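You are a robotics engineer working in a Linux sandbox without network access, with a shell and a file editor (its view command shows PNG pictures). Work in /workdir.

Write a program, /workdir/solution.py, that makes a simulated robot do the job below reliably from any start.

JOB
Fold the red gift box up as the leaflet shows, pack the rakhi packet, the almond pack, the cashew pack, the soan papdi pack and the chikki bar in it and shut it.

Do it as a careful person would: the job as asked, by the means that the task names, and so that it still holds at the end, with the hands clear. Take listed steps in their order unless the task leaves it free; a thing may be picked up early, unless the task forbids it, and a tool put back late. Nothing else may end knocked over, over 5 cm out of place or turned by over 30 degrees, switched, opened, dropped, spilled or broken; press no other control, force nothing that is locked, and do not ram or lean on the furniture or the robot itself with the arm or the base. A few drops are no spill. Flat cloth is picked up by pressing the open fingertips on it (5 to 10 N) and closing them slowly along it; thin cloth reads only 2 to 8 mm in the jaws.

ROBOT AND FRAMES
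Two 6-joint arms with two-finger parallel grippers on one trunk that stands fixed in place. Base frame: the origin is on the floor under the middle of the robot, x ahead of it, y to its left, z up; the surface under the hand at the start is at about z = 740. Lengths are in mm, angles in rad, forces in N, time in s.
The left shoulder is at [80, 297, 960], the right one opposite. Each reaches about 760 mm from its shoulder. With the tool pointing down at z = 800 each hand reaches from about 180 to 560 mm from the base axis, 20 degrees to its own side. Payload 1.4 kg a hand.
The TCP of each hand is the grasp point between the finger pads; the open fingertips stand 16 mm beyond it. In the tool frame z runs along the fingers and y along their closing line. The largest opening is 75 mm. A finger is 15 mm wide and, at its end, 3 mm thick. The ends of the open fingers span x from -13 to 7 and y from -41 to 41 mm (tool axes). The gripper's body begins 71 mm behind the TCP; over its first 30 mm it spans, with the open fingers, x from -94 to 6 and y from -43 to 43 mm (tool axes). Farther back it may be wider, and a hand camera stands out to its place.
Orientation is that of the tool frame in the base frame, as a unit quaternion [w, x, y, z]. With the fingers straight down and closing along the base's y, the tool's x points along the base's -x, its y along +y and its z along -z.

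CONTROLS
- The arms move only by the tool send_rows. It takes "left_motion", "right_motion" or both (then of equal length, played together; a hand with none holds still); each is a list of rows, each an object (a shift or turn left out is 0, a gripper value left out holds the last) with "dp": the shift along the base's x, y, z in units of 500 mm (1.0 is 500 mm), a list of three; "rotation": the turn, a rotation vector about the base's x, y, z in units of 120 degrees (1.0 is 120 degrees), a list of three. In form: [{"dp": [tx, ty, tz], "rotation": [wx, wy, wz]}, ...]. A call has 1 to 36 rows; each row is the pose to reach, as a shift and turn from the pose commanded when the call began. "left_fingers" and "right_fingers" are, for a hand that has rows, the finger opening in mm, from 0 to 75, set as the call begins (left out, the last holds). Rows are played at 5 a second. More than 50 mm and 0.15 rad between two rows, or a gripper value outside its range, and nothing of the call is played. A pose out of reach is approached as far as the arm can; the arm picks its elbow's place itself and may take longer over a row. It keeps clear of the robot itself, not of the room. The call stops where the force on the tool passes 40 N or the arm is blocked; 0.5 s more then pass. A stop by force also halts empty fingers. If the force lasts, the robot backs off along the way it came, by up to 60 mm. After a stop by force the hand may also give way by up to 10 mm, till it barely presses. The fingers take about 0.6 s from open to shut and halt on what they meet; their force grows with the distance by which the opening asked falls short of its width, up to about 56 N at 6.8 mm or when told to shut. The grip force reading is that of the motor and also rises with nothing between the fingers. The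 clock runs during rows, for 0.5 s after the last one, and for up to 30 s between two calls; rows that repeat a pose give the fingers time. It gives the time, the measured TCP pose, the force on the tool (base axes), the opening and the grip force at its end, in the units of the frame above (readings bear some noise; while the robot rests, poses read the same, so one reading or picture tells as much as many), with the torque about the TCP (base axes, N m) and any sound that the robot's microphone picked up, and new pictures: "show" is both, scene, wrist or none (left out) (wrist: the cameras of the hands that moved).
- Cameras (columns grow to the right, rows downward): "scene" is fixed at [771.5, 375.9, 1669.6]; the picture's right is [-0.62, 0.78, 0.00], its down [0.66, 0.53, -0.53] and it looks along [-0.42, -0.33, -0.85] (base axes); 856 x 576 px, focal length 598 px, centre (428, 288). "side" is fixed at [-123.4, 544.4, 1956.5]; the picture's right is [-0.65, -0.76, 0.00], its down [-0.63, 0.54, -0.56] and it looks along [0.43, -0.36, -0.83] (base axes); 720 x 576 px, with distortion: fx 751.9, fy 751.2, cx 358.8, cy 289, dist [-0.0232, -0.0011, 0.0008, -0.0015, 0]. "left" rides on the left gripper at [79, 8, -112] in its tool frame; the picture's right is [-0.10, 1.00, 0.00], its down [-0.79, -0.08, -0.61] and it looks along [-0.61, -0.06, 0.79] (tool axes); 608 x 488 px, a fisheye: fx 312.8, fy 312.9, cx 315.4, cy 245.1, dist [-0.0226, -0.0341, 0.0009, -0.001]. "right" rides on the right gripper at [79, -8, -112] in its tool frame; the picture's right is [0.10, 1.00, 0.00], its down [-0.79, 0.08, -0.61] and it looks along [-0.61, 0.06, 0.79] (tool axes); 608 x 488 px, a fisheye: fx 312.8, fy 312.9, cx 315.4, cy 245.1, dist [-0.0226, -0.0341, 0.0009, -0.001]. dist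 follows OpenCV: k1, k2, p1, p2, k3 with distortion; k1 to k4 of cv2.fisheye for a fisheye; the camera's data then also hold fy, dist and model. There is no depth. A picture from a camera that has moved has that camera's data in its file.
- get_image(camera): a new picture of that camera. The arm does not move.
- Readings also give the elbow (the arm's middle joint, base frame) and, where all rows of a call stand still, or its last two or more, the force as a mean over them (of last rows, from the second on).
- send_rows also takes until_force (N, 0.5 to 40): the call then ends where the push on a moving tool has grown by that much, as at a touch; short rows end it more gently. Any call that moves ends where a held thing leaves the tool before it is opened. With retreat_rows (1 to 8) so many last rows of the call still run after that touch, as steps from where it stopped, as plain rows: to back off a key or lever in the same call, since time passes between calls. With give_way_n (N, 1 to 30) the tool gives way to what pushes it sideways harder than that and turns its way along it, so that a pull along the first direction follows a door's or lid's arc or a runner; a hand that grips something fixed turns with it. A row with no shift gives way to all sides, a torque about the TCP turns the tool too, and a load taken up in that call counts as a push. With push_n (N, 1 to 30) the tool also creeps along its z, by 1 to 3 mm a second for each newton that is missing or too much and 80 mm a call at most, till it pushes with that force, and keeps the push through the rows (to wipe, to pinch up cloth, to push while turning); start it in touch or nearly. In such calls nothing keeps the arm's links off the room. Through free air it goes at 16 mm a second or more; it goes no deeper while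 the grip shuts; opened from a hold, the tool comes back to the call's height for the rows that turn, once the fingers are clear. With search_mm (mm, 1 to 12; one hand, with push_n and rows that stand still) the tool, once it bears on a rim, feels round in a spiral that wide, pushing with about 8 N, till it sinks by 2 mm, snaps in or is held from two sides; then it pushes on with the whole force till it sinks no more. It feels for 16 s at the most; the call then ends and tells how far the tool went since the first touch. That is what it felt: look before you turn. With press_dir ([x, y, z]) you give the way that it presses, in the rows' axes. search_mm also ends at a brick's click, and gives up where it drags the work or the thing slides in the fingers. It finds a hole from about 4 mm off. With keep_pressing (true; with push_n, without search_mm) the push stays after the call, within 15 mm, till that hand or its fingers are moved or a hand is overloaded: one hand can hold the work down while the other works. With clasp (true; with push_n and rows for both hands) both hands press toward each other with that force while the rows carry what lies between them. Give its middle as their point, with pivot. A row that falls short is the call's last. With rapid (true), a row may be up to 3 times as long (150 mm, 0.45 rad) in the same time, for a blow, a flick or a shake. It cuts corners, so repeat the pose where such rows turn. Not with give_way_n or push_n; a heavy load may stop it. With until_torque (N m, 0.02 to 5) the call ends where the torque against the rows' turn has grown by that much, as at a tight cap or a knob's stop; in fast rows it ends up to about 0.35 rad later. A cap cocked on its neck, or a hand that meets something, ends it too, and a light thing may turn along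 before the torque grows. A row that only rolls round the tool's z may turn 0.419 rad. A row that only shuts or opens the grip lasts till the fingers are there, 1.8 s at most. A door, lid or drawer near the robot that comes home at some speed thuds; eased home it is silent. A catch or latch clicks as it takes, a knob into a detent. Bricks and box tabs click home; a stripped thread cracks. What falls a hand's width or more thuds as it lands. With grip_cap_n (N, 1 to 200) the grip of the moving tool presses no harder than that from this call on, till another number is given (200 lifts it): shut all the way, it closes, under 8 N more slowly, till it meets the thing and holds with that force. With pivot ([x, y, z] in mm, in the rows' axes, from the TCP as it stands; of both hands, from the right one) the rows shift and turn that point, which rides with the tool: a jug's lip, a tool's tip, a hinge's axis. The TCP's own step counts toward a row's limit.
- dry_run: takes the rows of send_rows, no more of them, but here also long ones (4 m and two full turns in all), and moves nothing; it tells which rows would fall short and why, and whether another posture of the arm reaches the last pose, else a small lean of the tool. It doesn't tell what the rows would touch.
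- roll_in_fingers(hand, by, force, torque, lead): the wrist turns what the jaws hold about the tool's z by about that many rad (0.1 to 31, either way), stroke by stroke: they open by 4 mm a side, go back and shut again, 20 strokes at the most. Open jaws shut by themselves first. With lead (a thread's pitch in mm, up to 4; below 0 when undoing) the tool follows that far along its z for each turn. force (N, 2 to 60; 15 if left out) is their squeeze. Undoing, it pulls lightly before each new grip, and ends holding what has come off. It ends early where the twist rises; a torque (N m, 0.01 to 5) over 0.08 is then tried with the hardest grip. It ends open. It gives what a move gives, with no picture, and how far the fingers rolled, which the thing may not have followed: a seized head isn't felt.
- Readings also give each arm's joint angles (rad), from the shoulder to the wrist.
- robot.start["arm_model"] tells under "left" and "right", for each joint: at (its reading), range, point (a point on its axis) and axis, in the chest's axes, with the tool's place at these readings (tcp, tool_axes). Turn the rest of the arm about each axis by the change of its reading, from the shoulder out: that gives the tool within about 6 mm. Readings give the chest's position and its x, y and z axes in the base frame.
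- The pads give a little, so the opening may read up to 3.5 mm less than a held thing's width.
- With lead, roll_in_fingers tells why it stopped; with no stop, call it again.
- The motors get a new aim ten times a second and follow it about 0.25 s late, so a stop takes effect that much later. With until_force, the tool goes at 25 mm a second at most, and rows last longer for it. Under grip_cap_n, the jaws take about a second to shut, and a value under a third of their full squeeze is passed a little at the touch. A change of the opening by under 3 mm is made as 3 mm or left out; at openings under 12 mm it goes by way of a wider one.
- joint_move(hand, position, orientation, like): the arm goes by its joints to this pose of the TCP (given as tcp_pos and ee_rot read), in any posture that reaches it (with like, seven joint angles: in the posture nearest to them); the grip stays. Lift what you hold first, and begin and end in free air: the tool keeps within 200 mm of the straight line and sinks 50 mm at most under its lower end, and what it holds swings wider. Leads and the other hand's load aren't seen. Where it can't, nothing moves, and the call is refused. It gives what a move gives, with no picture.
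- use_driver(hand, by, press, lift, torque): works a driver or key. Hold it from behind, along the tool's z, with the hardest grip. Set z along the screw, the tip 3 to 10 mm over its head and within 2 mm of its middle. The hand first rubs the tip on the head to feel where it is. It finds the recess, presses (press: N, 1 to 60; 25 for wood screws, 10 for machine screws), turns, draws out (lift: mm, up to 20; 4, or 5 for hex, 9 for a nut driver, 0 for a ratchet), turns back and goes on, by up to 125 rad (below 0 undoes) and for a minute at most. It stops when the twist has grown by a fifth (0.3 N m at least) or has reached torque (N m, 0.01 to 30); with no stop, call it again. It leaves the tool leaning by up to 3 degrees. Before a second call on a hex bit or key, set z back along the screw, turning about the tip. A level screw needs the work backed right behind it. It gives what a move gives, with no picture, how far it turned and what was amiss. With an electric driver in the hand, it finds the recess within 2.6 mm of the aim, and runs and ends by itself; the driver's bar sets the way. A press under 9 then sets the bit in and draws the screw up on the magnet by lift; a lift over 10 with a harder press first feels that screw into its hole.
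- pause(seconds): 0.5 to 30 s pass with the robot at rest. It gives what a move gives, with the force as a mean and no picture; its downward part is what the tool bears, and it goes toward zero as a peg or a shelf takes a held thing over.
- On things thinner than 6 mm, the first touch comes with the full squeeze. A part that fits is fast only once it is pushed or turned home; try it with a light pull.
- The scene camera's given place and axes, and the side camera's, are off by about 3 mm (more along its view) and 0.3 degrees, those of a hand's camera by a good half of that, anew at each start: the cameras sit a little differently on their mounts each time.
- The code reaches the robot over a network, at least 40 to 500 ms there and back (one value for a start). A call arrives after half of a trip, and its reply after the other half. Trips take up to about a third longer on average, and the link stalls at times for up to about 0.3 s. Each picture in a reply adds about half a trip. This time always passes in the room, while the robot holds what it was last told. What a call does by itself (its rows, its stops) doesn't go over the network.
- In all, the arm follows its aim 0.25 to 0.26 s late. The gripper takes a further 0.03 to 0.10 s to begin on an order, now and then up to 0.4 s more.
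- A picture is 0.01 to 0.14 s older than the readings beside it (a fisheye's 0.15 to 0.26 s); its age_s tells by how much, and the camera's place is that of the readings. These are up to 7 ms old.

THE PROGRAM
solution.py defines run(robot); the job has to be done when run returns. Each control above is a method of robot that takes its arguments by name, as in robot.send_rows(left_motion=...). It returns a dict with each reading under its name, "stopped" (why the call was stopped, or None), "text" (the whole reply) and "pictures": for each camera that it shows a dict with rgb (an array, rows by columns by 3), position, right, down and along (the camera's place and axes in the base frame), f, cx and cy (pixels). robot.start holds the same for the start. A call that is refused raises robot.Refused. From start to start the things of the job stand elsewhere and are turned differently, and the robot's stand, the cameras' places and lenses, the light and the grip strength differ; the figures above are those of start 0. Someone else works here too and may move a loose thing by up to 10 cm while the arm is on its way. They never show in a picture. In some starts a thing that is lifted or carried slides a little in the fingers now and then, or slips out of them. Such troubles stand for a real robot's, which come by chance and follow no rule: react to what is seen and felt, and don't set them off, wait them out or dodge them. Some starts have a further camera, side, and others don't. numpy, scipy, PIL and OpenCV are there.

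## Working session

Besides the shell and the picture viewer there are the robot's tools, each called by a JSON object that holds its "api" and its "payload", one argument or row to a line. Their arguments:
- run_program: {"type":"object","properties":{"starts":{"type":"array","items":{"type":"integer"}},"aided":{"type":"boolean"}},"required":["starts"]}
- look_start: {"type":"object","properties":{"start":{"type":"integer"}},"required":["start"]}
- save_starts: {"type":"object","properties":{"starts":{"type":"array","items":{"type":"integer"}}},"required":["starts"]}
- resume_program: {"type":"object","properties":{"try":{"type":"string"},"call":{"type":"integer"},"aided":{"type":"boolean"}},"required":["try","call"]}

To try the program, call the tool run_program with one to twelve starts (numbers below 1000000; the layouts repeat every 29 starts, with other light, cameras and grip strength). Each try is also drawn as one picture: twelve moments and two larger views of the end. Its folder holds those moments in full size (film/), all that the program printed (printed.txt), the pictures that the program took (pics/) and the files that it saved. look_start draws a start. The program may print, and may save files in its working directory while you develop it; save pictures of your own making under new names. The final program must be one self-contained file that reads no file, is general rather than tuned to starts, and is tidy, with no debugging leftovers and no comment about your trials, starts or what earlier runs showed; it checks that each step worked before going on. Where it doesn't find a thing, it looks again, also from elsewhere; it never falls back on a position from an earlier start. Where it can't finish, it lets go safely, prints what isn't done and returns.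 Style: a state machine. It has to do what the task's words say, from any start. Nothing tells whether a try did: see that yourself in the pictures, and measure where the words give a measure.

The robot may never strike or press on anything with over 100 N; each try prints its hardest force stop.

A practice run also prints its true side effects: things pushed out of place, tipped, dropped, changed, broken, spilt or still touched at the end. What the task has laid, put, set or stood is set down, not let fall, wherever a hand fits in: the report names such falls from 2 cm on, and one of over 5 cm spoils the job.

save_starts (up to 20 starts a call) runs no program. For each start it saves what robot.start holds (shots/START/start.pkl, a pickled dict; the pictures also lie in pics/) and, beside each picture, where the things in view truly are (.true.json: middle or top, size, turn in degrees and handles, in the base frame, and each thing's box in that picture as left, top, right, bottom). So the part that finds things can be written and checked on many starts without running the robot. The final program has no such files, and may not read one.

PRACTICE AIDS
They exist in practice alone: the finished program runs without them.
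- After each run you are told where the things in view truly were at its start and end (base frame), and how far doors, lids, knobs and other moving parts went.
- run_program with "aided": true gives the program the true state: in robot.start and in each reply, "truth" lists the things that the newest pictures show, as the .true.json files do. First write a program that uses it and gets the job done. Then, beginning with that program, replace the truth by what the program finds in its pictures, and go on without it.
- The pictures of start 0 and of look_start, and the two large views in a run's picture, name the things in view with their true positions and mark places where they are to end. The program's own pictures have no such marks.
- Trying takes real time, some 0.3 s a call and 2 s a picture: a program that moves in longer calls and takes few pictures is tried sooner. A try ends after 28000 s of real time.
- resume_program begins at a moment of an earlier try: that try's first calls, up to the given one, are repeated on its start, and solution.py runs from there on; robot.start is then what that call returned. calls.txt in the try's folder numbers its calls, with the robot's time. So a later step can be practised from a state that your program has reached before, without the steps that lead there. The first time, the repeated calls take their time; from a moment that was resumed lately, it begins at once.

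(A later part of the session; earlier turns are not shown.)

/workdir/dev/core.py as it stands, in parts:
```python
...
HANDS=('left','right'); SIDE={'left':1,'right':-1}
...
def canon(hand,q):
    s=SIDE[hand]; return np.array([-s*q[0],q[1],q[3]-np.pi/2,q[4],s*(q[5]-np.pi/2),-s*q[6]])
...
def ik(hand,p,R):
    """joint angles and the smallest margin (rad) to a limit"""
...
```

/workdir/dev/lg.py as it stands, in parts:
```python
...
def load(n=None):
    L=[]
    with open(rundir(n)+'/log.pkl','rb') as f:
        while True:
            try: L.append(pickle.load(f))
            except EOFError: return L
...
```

```bash
cd /workdir/dev; cat geo.py carton.py
```

```text
import numpy as np, cv2
from scipy.spatial.transform import Rotation as Rot
def project(cam,P):
    P=np.atleast_2d(P)-np.asarray(cam['position'])
    M=np.array([cam['right'],cam['down'],cam['along']]); q=P@M.T
    fx=cam['f']; fy=cam.get('fy',fx); m=cam.get('model')
    if m=='fisheye':
        r=np.hypot(q[:,0],q[:,1])+1e-9; t=np.arctan2(r,q[:,2]); k=cam['dist']
        d=t*(1+k[0]*t**2+k[1]*t**4+k[2]*t**6+k[3]*t**8)
        x,y=q[:,0]/r*d,q[:,1]/r*d
    else:
        x,y=q[:,0]/q[:,2],q[:,1]/q[:,2]
        if m:
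            k1,k2,p1,p2,k3=cam['dist']; r2=x*x+y*y; s=1+k1*r2+k2*r2**2+k3*r2**3
            x,y=x*s+2*p1*x*y+p2*(r2+2*x*x),y*s+p1*(r2+2*y*y)+2*p2*x*y
    return np.c_[fx*x+cam['cx'],fy*y+cam['cy']]
def rays(cam,uv):
    uv=np.atleast_2d(uv).astype(float); fx=cam['f']; fy=cam.get('fy',fx); m=cam.get('model')
    x=(uv[:,0]-cam['cx'])/fx; y=(uv[:,1]-cam['cy'])/fy
    if m=='fisheye':
        d=np.hypot(x,y)+1e-9; t=d.copy(); k=cam['dist']
        for _ in range(20): t=d/(1+k[0]*t**2+k[1]*t**4+k[2]*t**6+k[3]*t**8)
        q=np.c_[x/d*np.sin(t),y/d*np.sin(t),np.cos(t)]
    else:
        if m:
            p=cv2.undistortPoints(np.c_[x,y].reshape(-1,1,2),np.eye(3),np.asarray(cam['dist'],float)).reshape(-1,2); x,y=p.T
        q=np.c_[x,y,np.ones_like(x)]; q/=np.linalg.norm(q,axis=1)[:,None]
    return q@np.array([cam['right'],cam['down'],cam['along']])
def hit(cam,uv,z=740):
    d=rays(cam,uv); p=np.asarray(cam['position']); return p+d*((z-p[2])/d[:,2])[:,None]
def tri(obs):
    A=np.zeros((3,3)); b=np.zeros(3)
    for cam,uv in obs:
        d=rays(cam,uv)[0]; M=np.eye(3)-np.outer(d,d); A+=M; b+=M@np.asarray(cam['position'])
    return np.linalg.solve(A,b)
from core import *  #DEV
from geo import *  #DEV
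TABLE=740.; THICK=2.8
def _both(half): return half+[(-x,y) for x,y in half[::-1]]
def _mirror(poly,s): return [(s*x,y) for x,y in poly]
# name: parent, outline on the flat blank, a point of the crease, the way from the crease to the free edge
PANELS={'floor':(None,_both([(101.5,-86.6),(101.5,86.5)]),None,None),
 'front':('floor',_both([(102.5,-139.7),(102.5,-86.6)]),(0,-86.6),(0,-1)),
 'top':('front',_both([(99,-146.4),(99.5,-139.7)]),(0,-139.7),(0,-1)),
 'inner':('top',_both([(39.5,-198.3),(40.5,-201.3),(71.5,-201.3),(72.5,-198.3),(96,-198.3),(99,-146.4)]),(0,-146.4),(0,-1)),
 'back':('floor',_both([(101.3,86.5),(101.3,139.5)]),(0,86.5),(0,1)),
 'lid':('back',_both([(97.2,139.5),(97.2,302.7)]),(0,139.5),(0,1)),
 'flap':('lid',_both([(93,302.7),(80.5,347.6)]),(0,302.7),(0,1))}
for _s,_n in((1,'+'),(-1,'-')):
    PANELS['side'+_n]=('floor',_mirror([(101.5,-83.3),(154.7,-83.3),(154.7,83.3),(101.5,83.3)],_s),(_s*101.5,0),(_s,0))
    for _e,_k in((-1,'fore'),(1,'aft')):
        PANELS[_k+_n]=('side'+_n,[(_s*x,_e*y) for x,y in[(105,83.3),(152.8,83.3),(152.8,124),(143.3,143.6),(105,143.6)]],(0,_e*83.3),(0,_e))
    PANELS['wing'+_n]=('lid',_mirror([(97.2,146),(104,147.3),(112,152.3),(121,160.5),(131,174),(142.2,195),(142.2,278.5),(97.2,296.5)],_s),(_s*97.2,0),(_s,0))
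NAMES=list(PANELS); FOLDS=NAMES[1:]
def frames(ang):
    """per panel (R,t): flat-blank coordinates (z=0 mid-card) to box coordinates"""
    F={'floor':(np.eye(3),np.array([0,0,THICK/2]))}
    for n in FOLDS:
        par,_,o,d=PANELS[n]; a=ang.get(n,0.); o=np.array([*o,0.])
        Q=Rx(a*d[1]) if d[1] else Ry(-a*d[0])
        R,t=F[par]; F[n]=(R@Q,t+R@(o-Q@o))
    return F
def _raster(poly,grow=0):
    m=np.zeros((1200,700),'u1'); cv2.fillPoly(m,[np.round((np.array(poly)+[175,220])*2*16).astype('i4')],1,shift=4); return m
MASKS={n:_raster(PANELS[n][1]) for n in NAMES}
def inside(n,P):
    i=np.round((P[:,0]+175)*2).astype(int); j=np.round((P[:,1]+220)*2).astype(int)
    ok=(i>=0)&(i<700)&(j>=0)&(j<1200); out=np.zeros(len(P),bool); out[ok]=MASKS[n][j[ok],i[ok]]>0; return out
def _edge_points(step=4.):
    rows=[]
    for k,n in enumerate(NAMES):
        poly=np.array(PANELS[n][1],float); area=np.sum(poly[:,0]*np.roll(poly[:,1],-1)-poly[:,1]*np.roll(poly[:,0],-1))
        for a,b in zip(poly,np.roll(poly,-1,0)):
            L=np.linalg.norm(b-a); m=int(L/step)
            t=(b-a)/L; nrm=np.array([t[1],-t[0]])*np.sign(area)
            for s in (np.arange(m)+.5)/max(m,1): rows.append([k,*(a+(b-a)*s),*nrm])
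    return np.array(rows)
EDGES=_edge_points(); EP=EDGES[:,0].astype(int)
def world_frames(pose,ang):
    B=Rz(pose[2]); o=np.array([pose[0],pose[1],TABLE])
    return {n:(B@R,o+B@t) for n,(R,t) in frames(ang).items()}
def first_hit(W,o,D):
    """for rays from o: distance to, and index of, the nearest panel"""
    best=np.full(len(D),np.inf); who=np.full(len(D),-1)
    for k,n in enumerate(NAMES):
        R,t=W[n]; oo=R.T@(o-t); dd=D@R; dz=np.where(abs(dd[:,2])<1e-6,1e-6,dd[:,2])
        for off in(-THICK/2,THICK/2):
            s=np.clip((off-oo[2])/dz,-1,1e4); ok=(s>0)&(s<best)&inside(n,oo+dd*s[:,None]); best[ok]=s[ok]; who[ok]=k
    return best,who
def moved(cam,d,centre=None):
    c=dict(cam); Q=from_rotvec(d[3:]); p=np.asarray(cam['position']); o=p if centre is None else centre
    c['position']=o+Q@(p-o)+d[:3]
    for k in('right','down','along'): c[k]=Q@cam[k]
    return c
def redness(rgb):
    f=rgb.astype('f4'); return (f[...,0]-np.maximum(f[...,1],f[...,2]))/(f[...,0]+12)
def sample(img,uv): return cv2.remap(img,(uv[...,0]-.5).astype('f4'),(uv[...,1]-.5).astype('f4'),cv2.INTER_LINEAR)
def outline(W,cam):
    """silhouette points of the model against the room: local points, panel, pixel, outward pixel normal"""
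    o=np.asarray(cam['position']); Rs=np.array([W[n][0] for n in NAMES])[EP]; ts=np.array([W[n][1] for n in NAMES])[EP]
    loc=np.c_[EDGES[:,1:3],np.zeros(len(EP))]; nl=np.c_[EDGES[:,3:5],np.zeros(len(EP))]
    v=np.einsum('nji,nj->ni',Rs,o-ts)-loc
    loc[:,2]=np.sign(v[:,2])*THICK/2*np.where((v*nl).sum(1)>0,-1,1)
    P=np.einsum('nij,nj->ni',Rs,loc)+ts; T=np.einsum('nij,nj->ni',Rs,np.cross(nl,Z)); N=np.einsum('nij,nj->ni',Rs,nl)
    uv=project(cam,P); t=project(cam,P+T)-uv; n=np.c_[t[:,1],-t[:,0]]; n/=np.linalg.norm(n,axis=1)[:,None]+1e-9
    n*=np.sign(((project(cam,P+N)-uv)*n).sum(1))[:,None]
    h,w=cam['rgb'].shape[:2]
    ok=(uv[:,0]>4)&(uv[:,0]<w-4)&(uv[:,1]>4)&(uv[:,1]<h-4)&((P-o)@cam['along']>20)
    for k in(2,5): ok&=first_hit(W,o,rays(cam,uv+k*n))[1]<0
    return loc[ok],EP[ok],uv[ok],n[ok]
def find_edges(cam,uv,n,reach):
    s=np.arange(-reach-4,reach+4.01,.5); pts=uv[:,None]+n[:,None]*s[None,:,None]
    red=sample(cam['red'],pts); col=sample(cam['smooth'],pts); blocked=sample(cam['blocked'],pts)>0
    c=np.cumsum(np.clip((red-.12)/.2,0,1),1); m=len(s); i=np.arange(8,m-8)
    score=((c[:,i-1]-c[:,i-8])-(c[:,i+8]-c[:,i+1]))/7-.15*abs(s[i])/reach
    j=i[score.argmax(1)]; r=np.arange(len(uv)); good=score.max(1)>.45
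    win=j[:,None]+np.arange(-8,9); good&=~blocked[r[:,None],win].any(1)
    prof=col[r[:,None],win]; a=prof[:,:3].mean(1); b=prof[:,-3:].mean(1)
    w=np.clip(((prof-b[:,None])*(a-b)[:,None]).sum(2)/(((a-b)**2).sum(1)[:,None]+1),0,1)
    d=s[j]+(w.sum(1)-8.5)*.5
    return uv+n*d[:,None],good
def prepare(cam,blocked=None):
    cam=dict(cam); f=cv2.GaussianBlur(cam['rgb'].astype('f4'),(0,0),.7); cam['smooth']=f; cam['red']=redness(f)
    b=np.zeros(f.shape[:2],'u1')
    if cam.get('model')=='fisheye':
        yy,xx=np.mgrid[:f.shape[0],:f.shape[1]]; b[np.hypot(xx-cam['cx'],yy-cam['cy'])>300]=1
        b[(f.max(2)<62)&(cam['red']<.15)&(yy>180)]=1
    cam['blocked']=b; return cam
def fit_camera(cam,pose,ang={},reaches=(40,25,12,6,3,3)):
    W=world_frames(pose,ang); d=np.zeros(6); sig=np.array([10,10,10,.08,.08,.08])
    for reach in reaches:
        loc,pan,uv,n=outline(W,moved(cam,d)); tgt,good=find_edges(cam,uv,n,reach)
        P=np.array([W[NAMES[k]][0]@l+W[NAMES[k]][1] for l,k in zip(loc[good],pan[good])]); tgt=tgt[good]; n=n[good]
        f=lambda d:((project(moved(cam,d),P)-tgt)*n).sum(1)
        for _ in range(4):
            r=f(d); J=np.array([(f(d+e*sig*.01)-r)/.01 for e in np.eye(6)]).T
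            w=1/(1+(r/max(.7,reach/4))**2)/max(1,reach/4)**2
            H=(J.T*w)@J+np.eye(6); d=d-np.linalg.solve(H,(J.T*w)@r+d/sig)*sig
    r=f(d); return d,np.sqrt(np.diag(np.linalg.inv(H)))*sig,r,(P,tgt,n)
def draw(cam,pose,ang,color=(0,255,255),im=None):
    W=world_frames(pose,ang); im=np.ascontiguousarray(cam['rgb']).copy() if im is None else im
    for n in NAMES:
        poly=np.array(PANELS[n][1],float); R,t=W[n]
        pts=np.vstack([a+(b-a)*np.linspace(0,1,8)[:,None] for a,b in zip(poly,np.roll(poly,-1,0))])
        P=np.c_[pts,np.zeros(len(pts))]@R.T+t
        if ((P-cam['position'])@cam['along']).min()<5: continue
        cv2.polylines(im,[np.round((project(cam,P)-.5)*16).astype('i4')],False,color,1,cv2.LINE_AA,4)
    return im
```

```bash
cd /workdir/dev; cat x0.py x1.py e7.py; cat lg.py v.py
```

```text
CAL=pickle.load(open('/workdir/dev/cal12.pkl','rb'))
def skew(v): return np.array([[0,-v[2],v[1]],[v[2],0,-v[0]],[-v[1],v[0],0]])
def err(h,q):
    p,R,pts,ax=chain(h,q); J=np.array([np.r_[np.cross(a,p-o),a] for a,o in zip(ax,pts)]).T
    return np.hstack([J,np.r_[np.eye(3),np.zeros((3,3))],np.r_[-skew(p-pts[0]),np.eye(3)]])@CAL[h][:12]
def tocmd(h,p,R):
    a,A=p,R
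    for _ in range(2):
        e=err(h,ik(h,a,A)[0]); a=p-e[:3]; A=from_rotvec(-e[3:])@R
    return a,A
def true(b,h):
    p,R=b.read(h); e=err(h,ik(h,p,R)[0]); return p+e[:3],from_rotvec(e[3:])@R
def wedge(u,tau,s):
    z=u*np.sin(tau)-Z*np.cos(tau); y=s*(u*np.cos(tau)+Z*np.sin(tau)); return np.c_[np.cross(y,z),y,z]
def at(p,R,loc): return np.asarray(p,float)-R@loc,R
def best(h,p,Rs): return max(Rs,key=lambda R:ik(h,p,R)[1])
def path(b,h,poses,step=30,hold=1,**kw):
    out=[]; c=b.cmd[h]
    for q in poses: t=tocmd(h,*q); out+=line(c,t,step); c=t
    m=min(ik(h,*q)[1] for q in out)
    if m<0: print('LIMIT',h,kw.get('tag'),round(m,2))
    return b.play({h:out+[out[-1]]*hold},**kw)
def say(b,tag,h,loc,pose):
    r=b.last; t=truth(r); p,R=true(b,h); tip=Rz(-pose[2])@(p+R@loc-[pose[0],pose[1],740]); bx=t.get('red gift box')
    print(b.n,tag,'tip',tip.round(1),'F',(Rz(-pose[2])@b.force(h)).round(1),bx and (bx['centre'],bx['yaw']),{k:v['now'] for k,v in t.items() if abs(v.get('now',0))>1},r['stopped'] or '')
def boxpose(b):
    t=truth(b.last)['red gift box']; return np.array([*t['centre'][:2],rad(t['yaw'])])
def W(pose,p): return Rz(pose[2])@np.asarray(p,float)+[pose[0],pose[1],740]
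TIP=np.array([1.,0,16])
def look(b,h,pose,ang={}):
    """offset of the seen hand from the modelled one"""
    cam=prepare(b.last['pictures'][h]); e,sd,res,_=fit_camera(cam,pose,ang); p0,R0=b.read(h)
    p=cam['position']+e[:3]+from_rotvec(e[3:])@(p0-cam['position'])-R0@CAL[h][12:15]
    return p-true(b,h)[0]
def brief(b,tag,h,loc,pose,part):
    r=b.last; t=truth(r); p,R=true(b,h); tip=Rz(-pose[2])@(p+R@loc-[pose[0],pose[1],740])
    print(b.n,tag,tip.round(1),'F',(Rz(-pose[2])@b.force(h)).round(),'A',t.get(part,{}).get('now'),t['red gift box']['centre'][:2],'STOP' if r['stopped'] else '')
np.set_printoptions(suppress=True)
KP=np.array([80,80,80,10.5,10.5,10.5])/1.1
def log(*a): print(*a,file=open('out.txt','a'))
def ff(h,pose,F,loc):
    q,m=ik(h,*tocmd(h,*pose)); p,R,pts,ax=chain(h,q); c=p+R@loc
    return fk(h,q+np.array([np.cross(a,c-o)@F for a,o in zip(ax,pts)])/1e3/KP)
def go(b,h,cmds,step=30,ang=.11,hold=1,**kw):
    out=[]; c=b.cmd[h]
    for t in cmds: out+=line(c,t,step,ang); c=t
    m=min(ik(h,*q)[1] for q in out)
    if m<0: log('LIMIT',h,kw.get('tag'),round(m,2))
    return b.play({h:out+[out[-1]]*hold},**kw)
def lean_home(h,p,a,roll=0):
    d=np.array([p[0]-60,p[1]-300*SIDE[h]]); return Rz(np.arctan2(d[1],d[0]))@Ry(-a)@Rz(roll)@DOWN
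def hold(b,h,p,F=22,a=rad(25),roll=0):
    R=lean_home(h,p,a,roll); loc=np.array([6,0,16.]); P=lambda z:at(p+Z*z,R,loc)
    b.jmove(h,*tocmd(h,*P(60)),**{h+'_fingers':60})
    go(b,h,[tocmd(h,*P(8)),tocmd(h,*P(-2))],step=10,hold=0); go(b,h,[ff(h,P(0),-Z*F,loc)],step=10,ang=.05,hold=2); log('hold',b.force(h).round(1),b.last['stopped'])
def pinch2(b,h,hinge,d,L,part,cap=10,press=24,leans=(5,10,15,20,25,30,35,40),a=4,gap=3,s=None,rate=1.):
    pose=boxpose(b); B=Rz(pose[2]); d=np.array([*d,0.]); hinge=np.array([*hinge,0.]); D=B@d; u=-D
    A=lambda:truth(b.last).get(part,{}).get('now',0); a0=rad(A())
    w0=L*np.cos(a0)+a+2*gap; tau=np.arcsin(2.8/w0); log('PINCH',part,cap,press,a)
    s=s or max((1,-1),key=lambda s:min(ik(h,*at(W(pose,hinge),wedge(u,t,s),np.array([1,w0/2*s,16])))[1] for t in (tau,-.45)))
    R=wedge(u,tau,s); loc=np.array([1,w0/2*s,16]); off=np.zeros(3); P=lambda x,z,R=R:at(W(pose,hinge+d*x+Z*z)-off,R,loc)
    x0=-a-gap
    b.jmove(h,*tocmd(h,*P(x0,50)),grip_cap_n=200,**{h+'_fingers':w0})
    go(b,h,[tocmd(h,*P(x0,12))],step=15,hold=2,show='wrist'); off=look(b,h,pose)
    off0=off.copy()
    def br(tag):
        w=b.last[h+'_gripper_width']; p,Rr=true(b,h); f=lambda k:(lambda v:(round(v@D,1),round(v[2],1)))(p+off0+Rr@[1,k*w/2*s,16]-W(boxpose(b),hinge))
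        log(b.n,tag,'o',*f(-1),'in',*f(1),'w',w,'g',b.last[h+'_finger_force'],'F',round(b.force(h)@D),round(b.force(h)[2]),'A',A(),truth(b.last)['red gift box']['centre'][:2],b.last['stopped'] or '')
    for i in range(4):
        go(b,h,[ff(h,P(x0,2.8),-Z*4,TIP)],step=4,hold=1); br('touch')
        p,Rr=true(b,h); e=(p+off0+Rr@loc-W(pose,hinge))@D-x0
        if abs(e)<1: break
        off=off+D*e; go(b,h,[tocmd(h,*P(x0,20))],step=15,hold=0)
    go(b,h,[ff(h,P(x0,2.8),-Z*press,loc*[1,.5,1])],step=8,ang=.04,hold=1); br('press')
    b.play({h:[b.cmd[h]]*4},grip_cap_n=cap,**{h+'_fingers':0}); br('close')
    prev=0; w=b.last[h+'_gripper_width']; loc=np.array([1,w/2*s,16]); ax=np.cross(D,Z); x0+=(w0-w)/2
    for l in leans:
        if b.last[h+'_gripper_width']<L-8: break
        go(b,h,[ff(h,at(W(pose,hinge+d*x0+Z*2.8)-off,turn(ax,t)@R,loc),-Z*press,loc) for t in rad(np.arange(prev+rate,l+.1,rate))],hold=0); prev=l; br(f'lean {l}')
    b.play({h:[b.cmd[h]]*1},grip_cap_n=200,**{h+'_fingers':b.last[h+'_gripper_width']})
    p,Rr=b.read(h); b.move(h,p+Z*3,Rr,step=15,hold=0); b.move(h,p+Z*70,step=15,**{h+'_fingers':75}); br('up')
def run(robot):
    b=Bot(robot); pose=boxpose(b); B=Rz(pose[2]); h='left'; part='left side'
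    hinge=np.array([-101.5,-50,0]); d=np.array([-1.,0,0]); L=53.2; u=-B@d; tau=rad(10); D=B@d
    opts=[(s,be) for s in(1,-1) for be in(rad(20),rad(-20))]
    mk=lambda s,be,t=tau:wedge(u,t,s)@Ry(be)
    s,be=max(opts,key=lambda o:ik(h,*at(W(pose,hinge+d*L),mk(*o),np.array([1,-37.5*o[0],16])))[1]); R=mk(s,be)
    loc=np.array([6 if (R@X)[2]<0 else -5,-37.5*s,16]); log(s,be,loc)
    off=np.zeros(3); P=lambda x,z,R=R:at(W(boxpose(b),hinge+d*x+Z*z)-off,R,loc)
    A=lambda:truth(b.last)[part]['now']
    def br(tag):
        p,Rr=true(b,h); t=truth(b.last); tip=B.T@(p+Rr@loc+off-W(boxpose(b),hinge))
        log(b.n,tag,'tip',round(tip@d,1),round(tip[2],1),'F',round(b.force(h)@D,1),b.force(h)[2],'A',A(),t['red gift box']['centre'],t['red gift box']['tilt'],b.last['stopped'] or '')
    pinch2(b,h,(-101.5,-50),(-1,0),L,part,leans=(5,10,15,20,25,30,35,40))
    if A()<10: pinch2(b,h,(-101.5,-50),(-1,0),L,part)
    b.jmove(h,*tocmd(h,*P(L+14,40)),left_fingers=75); pose=boxpose(b)
    hold(b,'right',W(pose,(-10,60,2.8)),28)
    go(b,h,[tocmd(h,*P(L+14,12))],step=15,hold=2,show='both')
    def lift(top,e,Fa0,Ft=2):
        for i in range(30):
            a=A()
            if a>top: return
            t=rad(a+8); ax=D*np.cos(t)+Z*np.sin(t); n=-D*np.sin(t)+Z*np.cos(t); Fa=Fa0*max(0,min(1,2-a/35))
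            c=ff(h,P(L*np.cos(t),L*np.sin(t)-e) if a<75 else P(43*np.cos(t),43*np.sin(t)),-ax*Fa+n*Ft,loc)
            go(b,h,[c],step=4,hold=0); br(f'Ft {Ft:.1f}')
            if A()<a-5: return
            Ft+=np.clip((8-(A()-a))*.15,-.5,1)
    for top in(60,88,115,140,160):
        a0=A()
        if a0<7: break
        e=min(10,L*np.sin(rad(a0))-2); z=L*np.sin(rad(a0))-e; x=L*np.cos(rad(a0))
        go(b,h,[tocmd(h,*P(x+15,z)),ff(h,P(x,z),-D*4,loc)],step=8,hold=2); br('hook')
        lift(top,e,4); t=rad(A())
        go(b,h,[tocmd(h,*P(43*np.cos(t),43*np.sin(t)))]+[tocmd(h,*P(60*np.cos(t)+20*np.sin(t),60*np.sin(t)-20*np.cos(t))) for t in np.linspace(t,.6,5)],step=10,show='both'); br('off')
        b.last=robot.pause(seconds=10); br('wait')
import sys,glob; sys.path.insert(0,'/workdir/dev')
from core import *
from geo import *
from PIL import Image
np.set_printoptions(precision=1,suppress=True,linewidth=220)
def rundir(n):
    if '_' in str(n): a,b=n.split('_'); return f'/workdir/runs/{int(a):03d}_start{b}'
    return sorted(glob.glob(f'/workdir/runs/{int(n):03d}_*'))[0] if n is not None else sorted(glob.glob('/workdir/runs/*'))[-1]
def load(n=None):
    L=[]
    with open(rundir(n)+'/log.pkl','rb') as f:
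        while True:
            try: L.append(pickle.load(f))
            except EOFError: return L
def pic(d,c): p=dict(d['pictures'][c]); p['rgb']=cv2.imdecode(p['rgb'],1); return p
def sheet(ims,cols=3,scale=1,path='/tmp/a.png',gain=1):
    h=max(i.shape[0] for i in ims); w=max(i.shape[1] for i in ims)
    ims=[np.pad(i,((0,h-i.shape[0]),(0,w-i.shape[1]),(0,0))) for i in ims]; ims+=[ims[0]*0]*(-len(ims)%cols)
    g=np.vstack([np.hstack(ims[i:i+cols]) for i in range(0,len(ims),cols)])
    g=np.clip(g*float(gain),0,255).astype('u1')
    Image.fromarray(cv2.resize(g,None,fx=scale,fy=scale,interpolation=cv2.INTER_AREA)).save(path)
def label(im,t): im=np.ascontiguousarray(im); cv2.putText(im,str(t),(5,22),0,.7,(255,255,0),2); return im
import sys
from lg import *
# usage: v.py run cam n1 n2 ... [crop=x0,y0,x1,y1] [scale=] [cols=]
a=[x for x in sys.argv[1:] if '=' not in x]; o=dict(x.split('=') for x in sys.argv[1:] if '=' in x)
L=load(None if a[0]=='-' else a[0]); ims=[]
for d in L:
    for c in a[1].split(','):
        if c in d['pictures'] and (len(a)==2 or str(d['n']) in a[2:]):
            im=pic(d,c)['rgb']
            if 'crop' in o: x0,y0,x1,y1=map(int,o['crop'].split(',')); im=im[y0:y1,x0:x1]
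            s=float(o.get('scale',1)); im=cv2.resize(im,None,fx=s,fy=s,interpolation=cv2.INTER_CUBIC if s>1 else cv2.INTER_AREA)
            ims.append(label(im,f"{d['n']} {d['tag']}"))
sheet(ims,int(o.get('cols',3)),gain=float(o.get('gain',1))); print(len(ims))
```

```bash
cd /workdir; cat dev/a11.py; ls runs; ls start0/pics; cat shots/12/pics/*scene*.true.json | head -c 3500
```

```text
from lg import *
def hand_spheres(h,w):
    S=[(x,y,-91,21) for x in(-74,-44,-14) for y in(-23,0,23)]+[(-44,0,-128,40),(-44,0,-166,40),(79,8*SIDE[h],-114,23),(45,0,-128,14),(15,0,-128,14)]
    return np.array(S,float)
def spheres(h,q,w):
    p,R,pts,ax=chain(h,q); S=hand_spheres(h,w); out=[np.c_[S[:,:3]@R.T+p,S[:,3]]]
    for a,b,n,r in((4,3,2,40),(3,2,6,40),(2,1,6,45)):
        out.append(np.c_[pts[a]+(pts[b]-pts[a])*np.linspace(0,1,n+1)[1:,None],np.full(n,r)])
    return np.vstack(out)
ims=[]
L=load(18)
for n,c in((37,'scene'),(72,'scene')):
    d=[d for d in L if d['n']>=n and c in d['pictures']][0]; cam=pic(d,c); im=cv2.resize(cam['rgb'],None,fx=2,fy=2,interpolation=cv2.INTER_CUBIC); im=(255*(im/255.)**.6).astype('u1'); raw=im.copy()
    for h in HANDS:
        S=spheres(h,canon(h,d[h+'_joint angles']),75); uv=project(cam,S[:,:3])*2; dep=(S[:,:3]-cam['position'])@cam['along']
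        for (u,v),r,z in zip(uv,S[:,3],dep): cv2.circle(im,(int(u),int(v)),int(2*r*cam['f']/z),(0,255,0),1,cv2.LINE_AA)
    ims+=[raw[150:900,400:1250],im[150:900,400:1250]]
sheet(ims[2:],2)
003_start0
004_start12
005_start12
006_start12
007_start12
008_start12
009_start12
010_start12
011_start12
012_start12
013_start12
014_start12
015_start12
016_start12
017_start12
017_start5
018_start12
019_start12
000_left.json
000_left.png
000_right.json
000_right.png
000_scene.json
000_scene.png
000_side.json
000_side.png
{"time_s": 0.0, "things": [{"name": "red gift box", "centre": [408.0, 62.0, 742.0], "size": [203.0, 173.0, 3.0], "yaw": -170.0, "tilt": 0, "foot_top_z": [740.0, 743.0], "box": [305, 259, 450, 375]}, {"name": "rakhi packet", "centre": [321.0, 450.0, 748.0], "size": [110.0, 40.0, 17.0], "yaw": -17.0, "tilt": 0, "foot_top_z": [740.0, 757.0], "box": [549, 388, 623, 443]}, {"name": "red gift box inside", "top": [408.0, 61.0, 743.0], "size": [176.0, 136.0], "yaw": -170.0}, {"name": "almond pack", "centre": [437.0, 437.0, 750.0], "size": [70.0, 50.0, 20.0], "yaw": -163.0, "tilt": 0, "foot_top_z": [740.0, 760.0], "box": [509, 430, 559, 489]}, {"name": "cashew pack", "centre": [535.0, 453.0, 750.0], "size": [70.0, 50.0, 20.0], "yaw": -93.0, "tilt": 0, "foot_top_z": [740.0, 760.0], "box": [468, 481, 530, 547]}, {"name": "soan papdi pack", "centre": [339.0, 312.0, 750.0], "size": [55.0, 55.0, 20.0], "yaw": -61.0, "tilt": 0, "foot_top_z": [740.0, 760.0], "box": [491, 349, 530, 389]}, {"name": "chikki bar", "centre": [442.0, -360.0, 748.0], "size": [90.0, 40.0, 17.0], "yaw": -114.0, "tilt": 0, "foot_top_z": [740.0, 757.0], "box": [220, 192, 247, 228]}, {"name": "red gift box inner wall", "centre": [377.0, 232.0, 742.0], "handles": [[373.0, 250.0, 742.0]], "moves": "turns", "axis":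 [0.98, 0.18, 0.0], "pivot": [381.0, 206.0, 742.0], "now": 0.0, "shut_open": [90.0, 0.0], "box": [413, 313, 501, 406]}, {"name": "red gift box right lid wing", "centre": [333.0, -180.0, 742.0], "handles": [[319.0, -195.0, 742.0]], "moves": "turns", "axis": [-0.18, 0.98, 0.0], "pivot": [352.0, -173.0, 741.0], "now": 0.0, "shut_open": [90.0, 0.0], "box": [297, 211, 354, 248]}, {"name": "red gift box lid flap", "centre": [466.0, -257.0, 742.0], "handles": [[469.0, -272.0, 741.0]], "moves": "turns", "axis": [-0.98, -0.18, 0.0], "pivot": [462.0, -235.0, 742.0], "now": -0.0, "shut_open": [90.0, 0.0], "box": [214, 215, 291, 273]}, {"name": "red gift box wall top", "centre": [382.0, 203.0, 742.0], "moves": "turns", "axis": [0.98, 0.18, 0.0], "pivot": [383.0, 200.0, 742.0], "now": -0.0, "shut_open": [90.0, 0.0], "box": [410, 311, 477, 391]}, {"name": "red gift box front wall", "centre": [387.0, 174.0, 742.0], "moves": "turns", "axis": [0.98, 0.18, 0.0], "pivot": [392.0, 147.0, 742.0], "now": -0.0, "shut_open": [90.0, 0.0], "box": [383, 297, 475, 391]}, {"name": "red gift box right front ear", "centre": [262.0, 150.0, 742.0], "handles": [[262.0, 173.0, 742.0]], "moves": "turns", "axis": [0.98, 0.18, 0.0], "pivot": [266.0, 121.0, 742.0], "now": -0.0, "shut_open": [90.0, 0.0], "box": [450, 280, 488, 310]}, {"name": "red gift box lid", "centre": [448.0, -155.0, 741.0], "moves": "turns", "axis": [-0.98, -0.18, 0.0], "pivot": [433.0, -75.0, 741.0], "now": 0.1, "shut_open": [90.0, 0.0], "box": [223, 219, 353, 313]}, {"name": "red gift box left front ear", "centre": [513.0, 196.0, 742.0], "handles": [[499.0, 216.0, 742.0]], "moves": "turns", "axis": [0.98, 0.18, 0.0], "pivot": [519.0, 167.0, 742.0], "now": -0.0, "shut_open": [90.0, 0.0], "box": [363, 374, 410, 410]}, {"name": "red gift box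 right back ear", "centre": [302.0, -72.0, 742.0], "handles": [[310.0, -93.0, 742.0]], "moves": "turns", "axis": [-0.98, -0.18, 0.0], "pivot": [296.0, -43.0, 742.0], "now": -0.0, "shut_open": [90.0, 0.0], "box": [355, 236, 392, 259]}]}
```

View /workdir/start0/pics/000_scene.png

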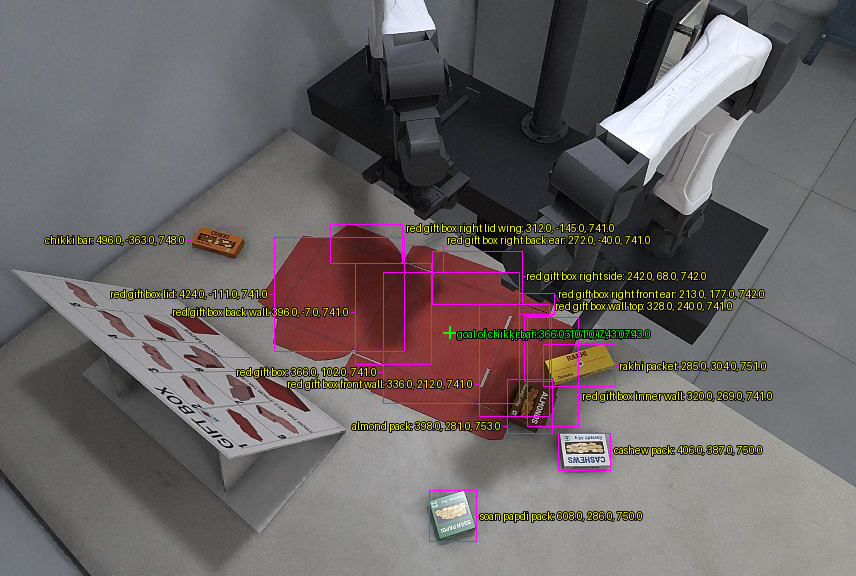

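```bash
cd /workdir/dev; cat a10.py; echo ----; cat e9.py; echo ----; python3 a10.py 2>&1 | tail -40; python3 -c "
import pickle;print(pickle.load(open('cal12.pkl','rb')))"; cat ../runs/018_start12/out.txt | cut -c1-120 | head -60
```

```text
from lg import *
np.set_printoptions(precision=1)
ims=[]
for run in ('17_12','17_5'):
  L=load(run)
  for h in HANDS:
    Q=np.array([canon(h,d[h+'_joint angles']) for d in L]); C=np.array([ik(h,*d['cmd'][h])[0] for d in L])
    st=[i for i,d in enumerate(L) if d['tag']=='still']; print(run,h,'drift',np.abs(Q[st]-Q[np.array(st)-1]).max(0)*1e3)
    for j in range(6):
        im=np.full((200,250,3),255,'u1'); cv2.line(im,(125,0),(125,200),(200,200,200)); cv2.line(im,(0,100),(250,100),(200,200,200))
        for k in(-.01,.01): cv2.line(im,(0,int(100-k*3500)),(250,int(100-k*3500)),(230,230,230))
        for i in range(1,len(L)):
            if L[i]['tag']!='r': continue
            cv2.circle(im,(int(125+np.clip((Q[i,j]-Q[i-1,j])*2000,-120,120)),int(100-(C[i,j]-Q[i,j])*3500)),2,[(200,0,0),(0,150,0),(0,0,220)][min(2,i//36)],-1)
        cv2.putText(im,f'{run}{h[0]}{j}',(3,14),0,.45,(0,0,0)); ims.append(im)
sheet(ims,6)
----
def run(robot):
    b=Bot(robot); h='left'; part='left side'; pose=boxpose(b); D=Rz(pose[2])@[-1.,0,0]
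    A=lambda:truth(b.last)[part]['now']
    log('start',A())
    for i in range(2): b.last=robot.pause(seconds=30); log('held',A(),b.force(h))
    b.move(h,b.cmd[h][0]+D*90-Z*15,step=10); log('off',A())
    b.last=robot.pause(seconds=10); log('off',A())
    # the inner finger bends it back
    p,R=b.read(h); b.cmd[h]=(p,R)
    for i in range(5):
        b.move(h,b.cmd[h][0]+D*8-Z*3,step=5); log('back',A(),b.force(h))
    b.move(h,b.cmd[h][0]-D*25+Z*60,step=10); log('off',A())
----
17_12 left drift [2. 2. 0. 1. 2. 2.]
17_12 right drift [2. 2. 2. 1. 0. 2.]
17_5 left drift [0. 0. 0. 0. 0. 1.]
17_5 right drift [0. 0. 0. 0. 1. 2.]
{'left': array([-2.72876473e-03,  1.08891166e-02,  6.29338594e-03,  2.88546254e-02,
       -2.25715299e-02,  1.82207970e-02,  1.21796963e+01,  3.53565882e+00,
       -4.78180196e-01,  6.84125754e-03, -9.62991566e-03, -6.82191182e-04,
        4.17875861e-01,  4.10139607e-01, -9.82104120e-01,  1.61140104e-03,
       -1.86837603e-03,  3.03074123e-05]), 'right': array([-1.76586540e-04,  2.02782581e-04,  1.18729346e-02,  3.21217032e-02,
       -3.21498485e-02, -5.85279834e-02,  6.47851623e+00,  8.42769172e+00,
       -6.34878568e+00, -4.10181474e-03, -1.30280921e-02, -4.41466349e-05,
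       -2.38426128e+00, -3.10835132e-01, -1.20444461e+00,  7.61995233e-04,
       -1.01961010e-03, -2.74512923e-04])}
-1 -0.3490658503988659 [ 6.  37.5 16. ]
PINCH left side 10 24 4
3 touch o 55.3 -2.3 in -7.6 1.2 w 63.0 g 0.2 F 2 5 A -0.0 [407.0, 62.0] 
5 touch o 56.7 -2.2 in -6.2 2.0 w 63.0 g 0.0 F 1 6 A -0.0 [406.0, 62.0] 
7 touch o 59.0 -2.4 in -3.9 1.4 w 63.0 g 0.0 F -2 4 A -0.0 [406.0, 62.0] 
8 press o 56.2 -9.1 in -6.3 -5.1 w 62.7 g 0.0 F -3 24 A -0.0 [406.0, 62.0] 
9 close o 51.8 -8.9 in -4.5 -5.4 w 56.4 g 9.8 F -1 24 A 0.1 [408.0, 63.0] 
10 lean 5 o 50.1 -5.3 in -6.3 -5.5 w 56.4 g 8.4 F 3 24 A 4.3 [408.0, 63.0] 
11 lean 10 o 48.2 -0.6 in -7.7 -5.4 w 56.1 g 8.1 F 4 24 A 9.5 [408.0, 63.0] 
12 lean 15 o 46.7 3.8 in -8.3 -5.8 w 55.8 g 6.6 F 3 24 A 15.0 [408.0, 63.0] 
13 lean 20 o 34.6 3.7 in -4.6 -5.9 w 40.3 g 0.1 F 1 24 A 2.0 [407.0, 63.0] 
16 up o 53.0 68.2 in -19.6 51.0 w 74.6 g 0.1 F 0 -1 A 2.0 [405.0, 61.0] 
PINCH left side 10 24 4
19 touch o 54.8 -2.4 in -7.9 0.6 w 62.7 g 0.0 F -4 4 A 2.0 [405.0, 61.0] 
21 touch o 55.7 -2.1 in -7.0 1.2 w 62.7 g 0.1 F 0 4 A 2.1 [404.0, 61.0] 
23 touch o 57.7 -2.4 in -4.9 0.7 w 62.7 g 0.1 F -2 4 A 2.1 [404.0, 61.0] 
24 press o 55.9 -7.5 in -6.4 -4.3 w 62.4 g 0.0 F -1 22 A 2.1 [405.0, 61.0] 
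25 close o 52.1 -7.6 in -5.6 -4.5 w 57.8 g 11.7 F 1 24 A 2.2 [406.0, 62.0] 
26 lean 5 o 50.6 -3.7 in -7.2 -4.6 w 57.8 g 10.7 F 3 25 A 6.5 [406.0, 62.0] 
27 lean 10 o 48.7 0.2 in -8.5 -5.2 w 57.4 g 9.3 F 3 24 A 10.9 [406.0, 62.0] 
28 lean 15 o 46.9 4.9 in -9.3 -5.2 w 57.1 g 7.7 F 2 25 A 16.5 [406.0, 62.0] 
29 lean 20 o 45.0 9.5 in -9.9 -5.2 w 56.8 g 6.4 F 3 24 A 21.9 [406.0, 62.0] 
30 lean 25 o 42.0 13.4 in -11.1 -5.5 w 56.4 g 10.0 F 1 25 A 27.3 [406.0, 62.0] 
31 lean 30 o 39.1 17.2 in -11.7 -5.8 w 55.8 g 7.6 F 2 24 A 32.7 [406.0, 62.0] 
32 lean 35 o 36.4 21.3 in -11.6 -5.9 w 55.1 g 8.2 F 2 22 A 38.4 [406.0, 62.0] 
33 lean 40 o 33.2 24.9 in -11.7 -6.0 w 54.5 g 5.7 F 1 26 A 43.9 [406.0, 62.0] 
36 up o 43.1 92.9 in -18.8 50.7 w 74.9 g 0.0 F 0 -1 A 17.5 [404.0, 61.0] 
hold [ 0.4  0.2 26. ] None
42 hook tip 45.7 1.3 F 6.5 -0.15 A 19.9 [404.0, 61.0, 741.0] 0 
43 Ft 2.0 tip 43.5 7.1 F 7.1 -1.1 A 26.4 [404.0, 61.0, 741.0] 0 
44 Ft 2.2 tip 40.8 12.1 F 10.4 -1.3 A 32.5 [404.0, 61.0, 741.0] 0 
45 Ft 2.5 tip 38.2 15.3 F 8.0 -0.6 A 37.0 [404.0, 61.0, 741.0] 0 
46 Ft 3.0 tip 35.3 19.1 F 8.1 -0.5 A 42.0 [404.0, 61.0, 741.0] 0 
47 Ft 3.5 tip 33.0 21.4 F 6.5 -0.6 A 45.5 [404.0, 61.0, 741.0] 0 
48 Ft 4.2 tip 27.7 26.1 F 9.0 0.0 A 53.2 [404.0, 61.0, 741.0] 0 
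49 Ft 4.2 tip 22.1 30.3 F 6.3 -0.6 A 60.8 [404.0, 61.0, 741.0] 0 
50 off tip 61.1 22.2 F -3.8 -0.1 A 28.6 [404.0, 61.0, 741.0] 0 
50 wait tip 61.6 22.2 F -3.5 0.29 A 28.6 [404.0, 61.0, 741.0] 0 
51 hook tip 39.2 12.4 F 4.3 0.14 A 34.7 [404.0, 61.0, 741.0] 0 
52 Ft 2.0 tip 34.6 18.4 F 7.2 -0.2 A 42.8 [404.0, 61.0, 741.0] 0 
53 Ft 2.0 tip 31.3 22.7 F 9.2 0.3 A 48.7 [404.0, 61.0, 741.0] 0 
54 Ft 2.3 tip 27.9 25.4 F 6.6 -1.5 A 53.4 [404.0, 61.0, 741.0] 0 
55 Ft 2.8 tip 23.5 28.6 F 6.6 -1.0 A 59.2 [404.0, 61.0, 741.0] 0 
56 Ft 3.1 tip 19.1 31.4 F 8.6 -1.7 A 65.1 [404.0, 61.0, 741.0] 0 
57 Ft 3.4 tip 12.5 34.0 F 8.4 -1.5 A 72.4 [404.0, 61.0, 741.0] 0 
58 Ft 3.5 tip 6.3 36.0 F 8.2 -1.6 A 79.1 [404.0, 61.0, 741.0] 0 
59 Ft 3.7 tip 3.2 36.1 F 6.2 -0.6 A 83.4 [404.0, 61.0, 741.0] 0 
60 Ft 4.3 tip -1.4 36.3 F 8.1 -0.7 A 90.1 [404.0, 61.0, 741.0] 0 
61 off tip 60.5 21.4 F -2.1 1.7 A 46.0 [404.0, 61.0, 741.0] 0 
61 wait tip 60.9 21.1 F -2.2 0.42 A 46.0 [404.0, 60.0, 741.0] 0 
62 hook tip 20.6 23.9 F 5.9 0.63 A 60.7 [404.0, 60.0, 741.0] 0 
63 Ft 2.0 tip 12.0 28.7 F 6.1 -1.0 A 71.9 [404.0, 60.0, 741.0] 0 
64 Ft 1.5 tip 6.7 30.6 F 4.6 -1.6 A 78.8 [404.0, 60.0, 741.0] 0 
65 Ft 1.7 tip 5.2 31.2 F 5.7 -2.8 A 80.8 [404.0, 60.0, 741.0] 0 
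66 Ft 2.6 tip 3.0 31.4 F 4.3 -4.5 A 83.2 [404.0, 60.0, 741.0] 0 
67 Ft 3.4 tip 0.9 31.6 F 5.9 -2.6 A 86.6 [404.0, 60.0, 741.0] 0 
68 Ft 4.1 tip -2.3 31.4 F 6.9 -2.8 A 91.9 [404.0, 60.0, 741.0] 0 
69 Ft 4.5 tip -8.1 31.0 F 2.8 -2.0 A 101.6 [404.0, 60.0, 741.0] 0 
70 Ft 4.3 tip -12.1 29.8 F 8.1 -1.9 A 109.3 [404.0, 60.0, 741.0] 0 
71 Ft 4.3 tip -16.1 28.2 F 7.6 0.1 A 116.9 [404.0, 60.0, 741.0] 0 
```

```bash
cd /workdir/dev; cat > a12.py <<'E'
from lg import *
np.set_printoptions(precision=1)
for run in ('17_12','17_5'):
  L=load(run)
  for h in HANDS:
    Q=np.array([canon(h,d[h+'_joint angles']) for d in L]); C=np.array([ik(h,*d['cmd'][h])[0] for d in L])
    I=[i for i in range(1,len(L)) if L[i]['tag']=='r']; out=[]
    for j in range(6):
        dq=(Q[I,j]-Q[np.array(I)-1,j]); e=(C-Q)[I,j]*1e3; m=abs(dq)>.004
        A=np.c_[np.ones(m.sum()),np.sign(dq[m])]; c=np.linalg.lstsq(A,e[m],rcond=None)[0]; out.append([c[0],c[1],np.std(e[m]-A@c)])
    print(run,h,len(I),'bias',np.array(out)[:,0],'band',np.array(out)[:,1],'sd',np.array(out)[:,2])
print(load('17_12')[5]['text'][:1500])
E
python3 a12.py; grep -o '"name": "[^"]*"' ../shots/*/pics/*.true.json | cut -d: -f3 | sort | uniq -c; cat ../runs/018_start12/calls.txt | tail -3; ls ../runs/018_start12
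```

```text
17_12 left 90 bias [ 0.5 -3.2  2.5 -3.8 -1.4  0.4] band [ 3.2 11.   4.1  4.7  4.4  5.6] sd [2.1 4.3 4.6 4.5 2.4 2.7]
17_12 right 90 bias [ 0.7  0.5 -5.4  2.5 -0.5  0.8] band [ 4.1 10.8  5.3  3.6  4.9  4.1] sd [1.6 4.3 5.2 4.1 2.5 2.8]
17_5 left 90 bias [ 0.7 -1.9  0.6 -2.8 -0.2 -0.2] band [ 2.6 10.5  4.7  4.6  5.5  3.9] sd [2.  4.  4.5 4.2 2.6 2.5]
17_5 right 90 bias [-0.2  2.8 -7.   3.9  2.   0.4] band [ 3.1 10.   5.7  3.6  5.3  4.7] sd [2.  3.5 5.4 4.2 2.4 2.8]
time_s: 8.4
left_tcp_pos: [335.9, 248.0, 818.1]
left_ee_rot: [0.116, 0.108, 0.987, 0.006]
left_contact_force: [0.2, 0.5, -2.1]
left_ft_torque: [0.0, -0.03, 0.01]
left_gripper_width: 74.9
left_finger_force: 0.0
left_joint angles: [0.209, 0.197, 0.0, 2.286, 0.429, 1.606, -0.012]
left_elbow: [130.0, 285.0, 1218.8]
right_tcp_pos: [317.9, -246.7, 816.8]
right_ee_rot: [0.08, -0.066, 0.994, 0.025]
right_contact_force: [0.0, -1.0, -0.9]
right_ft_torque: [-0.03, -0.02, -0.02]
right_gripper_width: 74.9
right_finger_force: 0.0
right_joint angles: [0.175, 0.194, 0.0, 2.295, 0.489, 1.538, 0.045]
right_elbow: [130.0, -287.9, 1218.9]
left joints allow a turn about the tool's z of: [2.094, -2.094]
right joints allow a turn about the tool's z of: [2.094, -2.269]
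chest position: [0.0, 0.0, 960.0]
chest axes: [[1.0, 0.0, 0.0], [0.0, 1.0, 0.0], [0.0, 0.0, 1.0]]
    116  "almond pack"
    116  "cashew pack"
    116  "chikki bar"
    116  "rakhi packet"
     96  "red gift box back wall"
    100  "red gift box front wall"
     84  "red gift box inner wall"
    116  "red gift box inside"
     28  "red gift box left back ear"
     36  "red gift box left front ear"
     28  "red gift box left lid wing"
     20  "red gift box left side"
     52  "red gift box lid flap"
     96  "red gift box lid"
    108  "red gift box right back ear"
     96  "red gift box right front ear"
     96  "red gift box right lid wing"
     92  "red gift box right side"
     88  "red gift box wall top"
    116  "red gift box"
    116  "soan papdi pack"
118 253.0 s send_rows
119 260.0 s send_rows
120 271.1 s pause
calls.txt
film
film.png
log.pkl
out.txt
pics
printed.txt
solution.py
```

```bash
cd /workdir/dev; grep -l cal12 *.py; cat a7.py | head -60; cat a8.py | head -60
```

```text
a5.py
x0.py
from lg import *
from carton import *
ims=[]; M={h:[] for h in HANDS}
for s in range(29):
    d=pickle.load(open(f'../shots/{s}/start.pkl','rb'))
    for h in HANDS:
        cam=d['pictures'][h]; p=np.array(d[h+'_tcp_pos']); R=q2R(d[h+'_ee_rot'])
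        M[h].append(np.r_[R.T@(cam['position']-p),R.T@cam['right'],R.T@cam['down'],R.T@cam['along'],cam['f'],cam['cx'],cam['cy'],cam['dist']])
        if s in(0,3,8,12,17) and h=='right':
            im=cv2.resize(cam['rgb'][180:290,190:440],None,fx=3.2,fy=3.2,interpolation=cv2.INTER_CUBIC); im=np.clip(255*(im/255.)**.6,0,255).astype('u1')
            for sy in(1,-1):
                for q,c in(((7,37.5,16),(0,255,0)),((-5,37.5,16),(0,255,255)),((7,40.5,16),(255,255,0)),((7,37.5,-20),(0,255,0))):
                    u=(project(cam,p+R@(np.array(q)*[1,sy,1]))[0]-[190,180])*3.2; cv2.circle(im,tuple(u.astype(int)),2,c,-1)
            ims.append(label(im,s))
np.set_printoptions(precision=4)
for h in HANDS: print(np.mean(M[h],0),np.std(M[h],0),sep='\n')
sheet(ims[:4],2)
from lg import *
from carton import *
from scipy.optimize import least_squares
np.set_printoptions(precision=2)
C=[]
for s in range(29):
    d=pickle.load(open(f'../shots/{s}/start.pkl','rb'))
    for h in HANDS:
        cam=prepare(d['pictures'][h]); p,R=fk(h,canon(h,d[h+'_joint angles'])); p=np.array(d[h+'_tcp_pos'])
        cam['position']=R.T@(cam['position']-p)
        for k in('right','down','along'): cam[k]=R.T@cam[k]
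        C.append((h,cam,d[h+'_gripper_width']))
ZO=np.array([14,0,-12,-25,-50.]); ZI=np.array([13,0,-15,-30.])
g0=np.r_[2.5,4.5,7,11,21, -7,-20,-35,-51, 6,-5]
def pts(g,w):
    P=[];T=[]
    lines=[np.c_[np.full(5,g[9]),w/2+g[:5],ZO],np.c_[g[5:9],np.full(4,w/2),ZI],np.array([[g[9]-2,w/2,16],[g[10]+2,w/2,16]]),np.array([[g[9],w/2+.6,16],[g[9],w/2+1.4,16]])]
    for l,m in zip(lines,(4,5,3,2)):
        for a,b in zip(l,l[1:]):
            for t in(np.arange(m)+.5)/m:
                for s in(1,-1): P.append((a+(b-a)*t)*[1,s,1]); T.append((b-a)*[1,s,1]/np.linalg.norm(b-a))
    return np.array(P),np.array(T)
def detect(cam,P,T,reach):
    uv=project(cam,P); t=project(cam,P+T)-uv; n=np.c_[t[:,1],-t[:,0]]; n/=np.linalg.norm(n,axis=1)[:,None]
    s=np.arange(-reach,reach+.01,.25); col=sample(cam['smooth'],uv[:,None]+n[:,None]*s[None,:,None])
    g=np.linalg.norm(col[:,4:]-col[:,:-4],axis=2); g=cv2.GaussianBlur(g,(5,1),1); j=g.argmax(1)
    return uv+n*s[2:-2][j][:,None],n,(g.max(1)>5)&(j>0)&(j<g.shape[1]-1)
E=np.zeros((len(C),6)); sig=np.r_[2,2,2,.003,.003,.003]; g=g0.copy()
for reach in(9,7,5,4,3,3):
    obs=[]
    for i,(h,cam,w) in enumerate(C):
        P,T=pts(g,w); t,n,ok=detect(moved(cam,E[i]),P,T,reach)
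        f=lambda e:np.r_[2*((project(moved(cam,e),P)-t)*n).sum(1)[ok]]
        for _ in range(4):
            r=f(E[i]); J=np.array([(f(E[i]+e*sig*.01)-r)/.01 for e in np.eye(6)]).T; wt=1/(1+(r/(reach/3))**2)
            E[i]-=np.linalg.solve((J.T*wt)@J+np.eye(6),(J.T*wt)@r+E[i]/sig)*sig
        obs.append((t,n,ok))
    for h in HANDS:
        m=np.array([c[0]==h for c in C]); mean=E[m].mean(0); E[m]-=mean*.7
    def rg(g): return np.concatenate([((project(moved(cam,e),pts(g,w)[0])-t)*n).sum(1)[ok] for (h,cam,w),e,(t,n,ok) in zip(C,E,obs)])
    g=least_squares(rg,g,loss='cauchy',f_scale=.7,max_nfev=4).x; print(reach,g,np.median(abs(rg(g))).round(2))
for h in HANDS:
    m=np.array([c[0]==h for c in C]); A=np.array([c[1]['position'] for c in C])[m]; print(h,E[m].mean(0),E[m].std(0),'rep',A.mean(0),A.std(0),'true',(A+E[m][:,:3]).std(0))
print(E[24:26])
```

```bash
cd /workdir/dev; python3 v.py 18 left,scene 72 50 cols=2 scale=0.9 gain=1.2
```

```text
4
```

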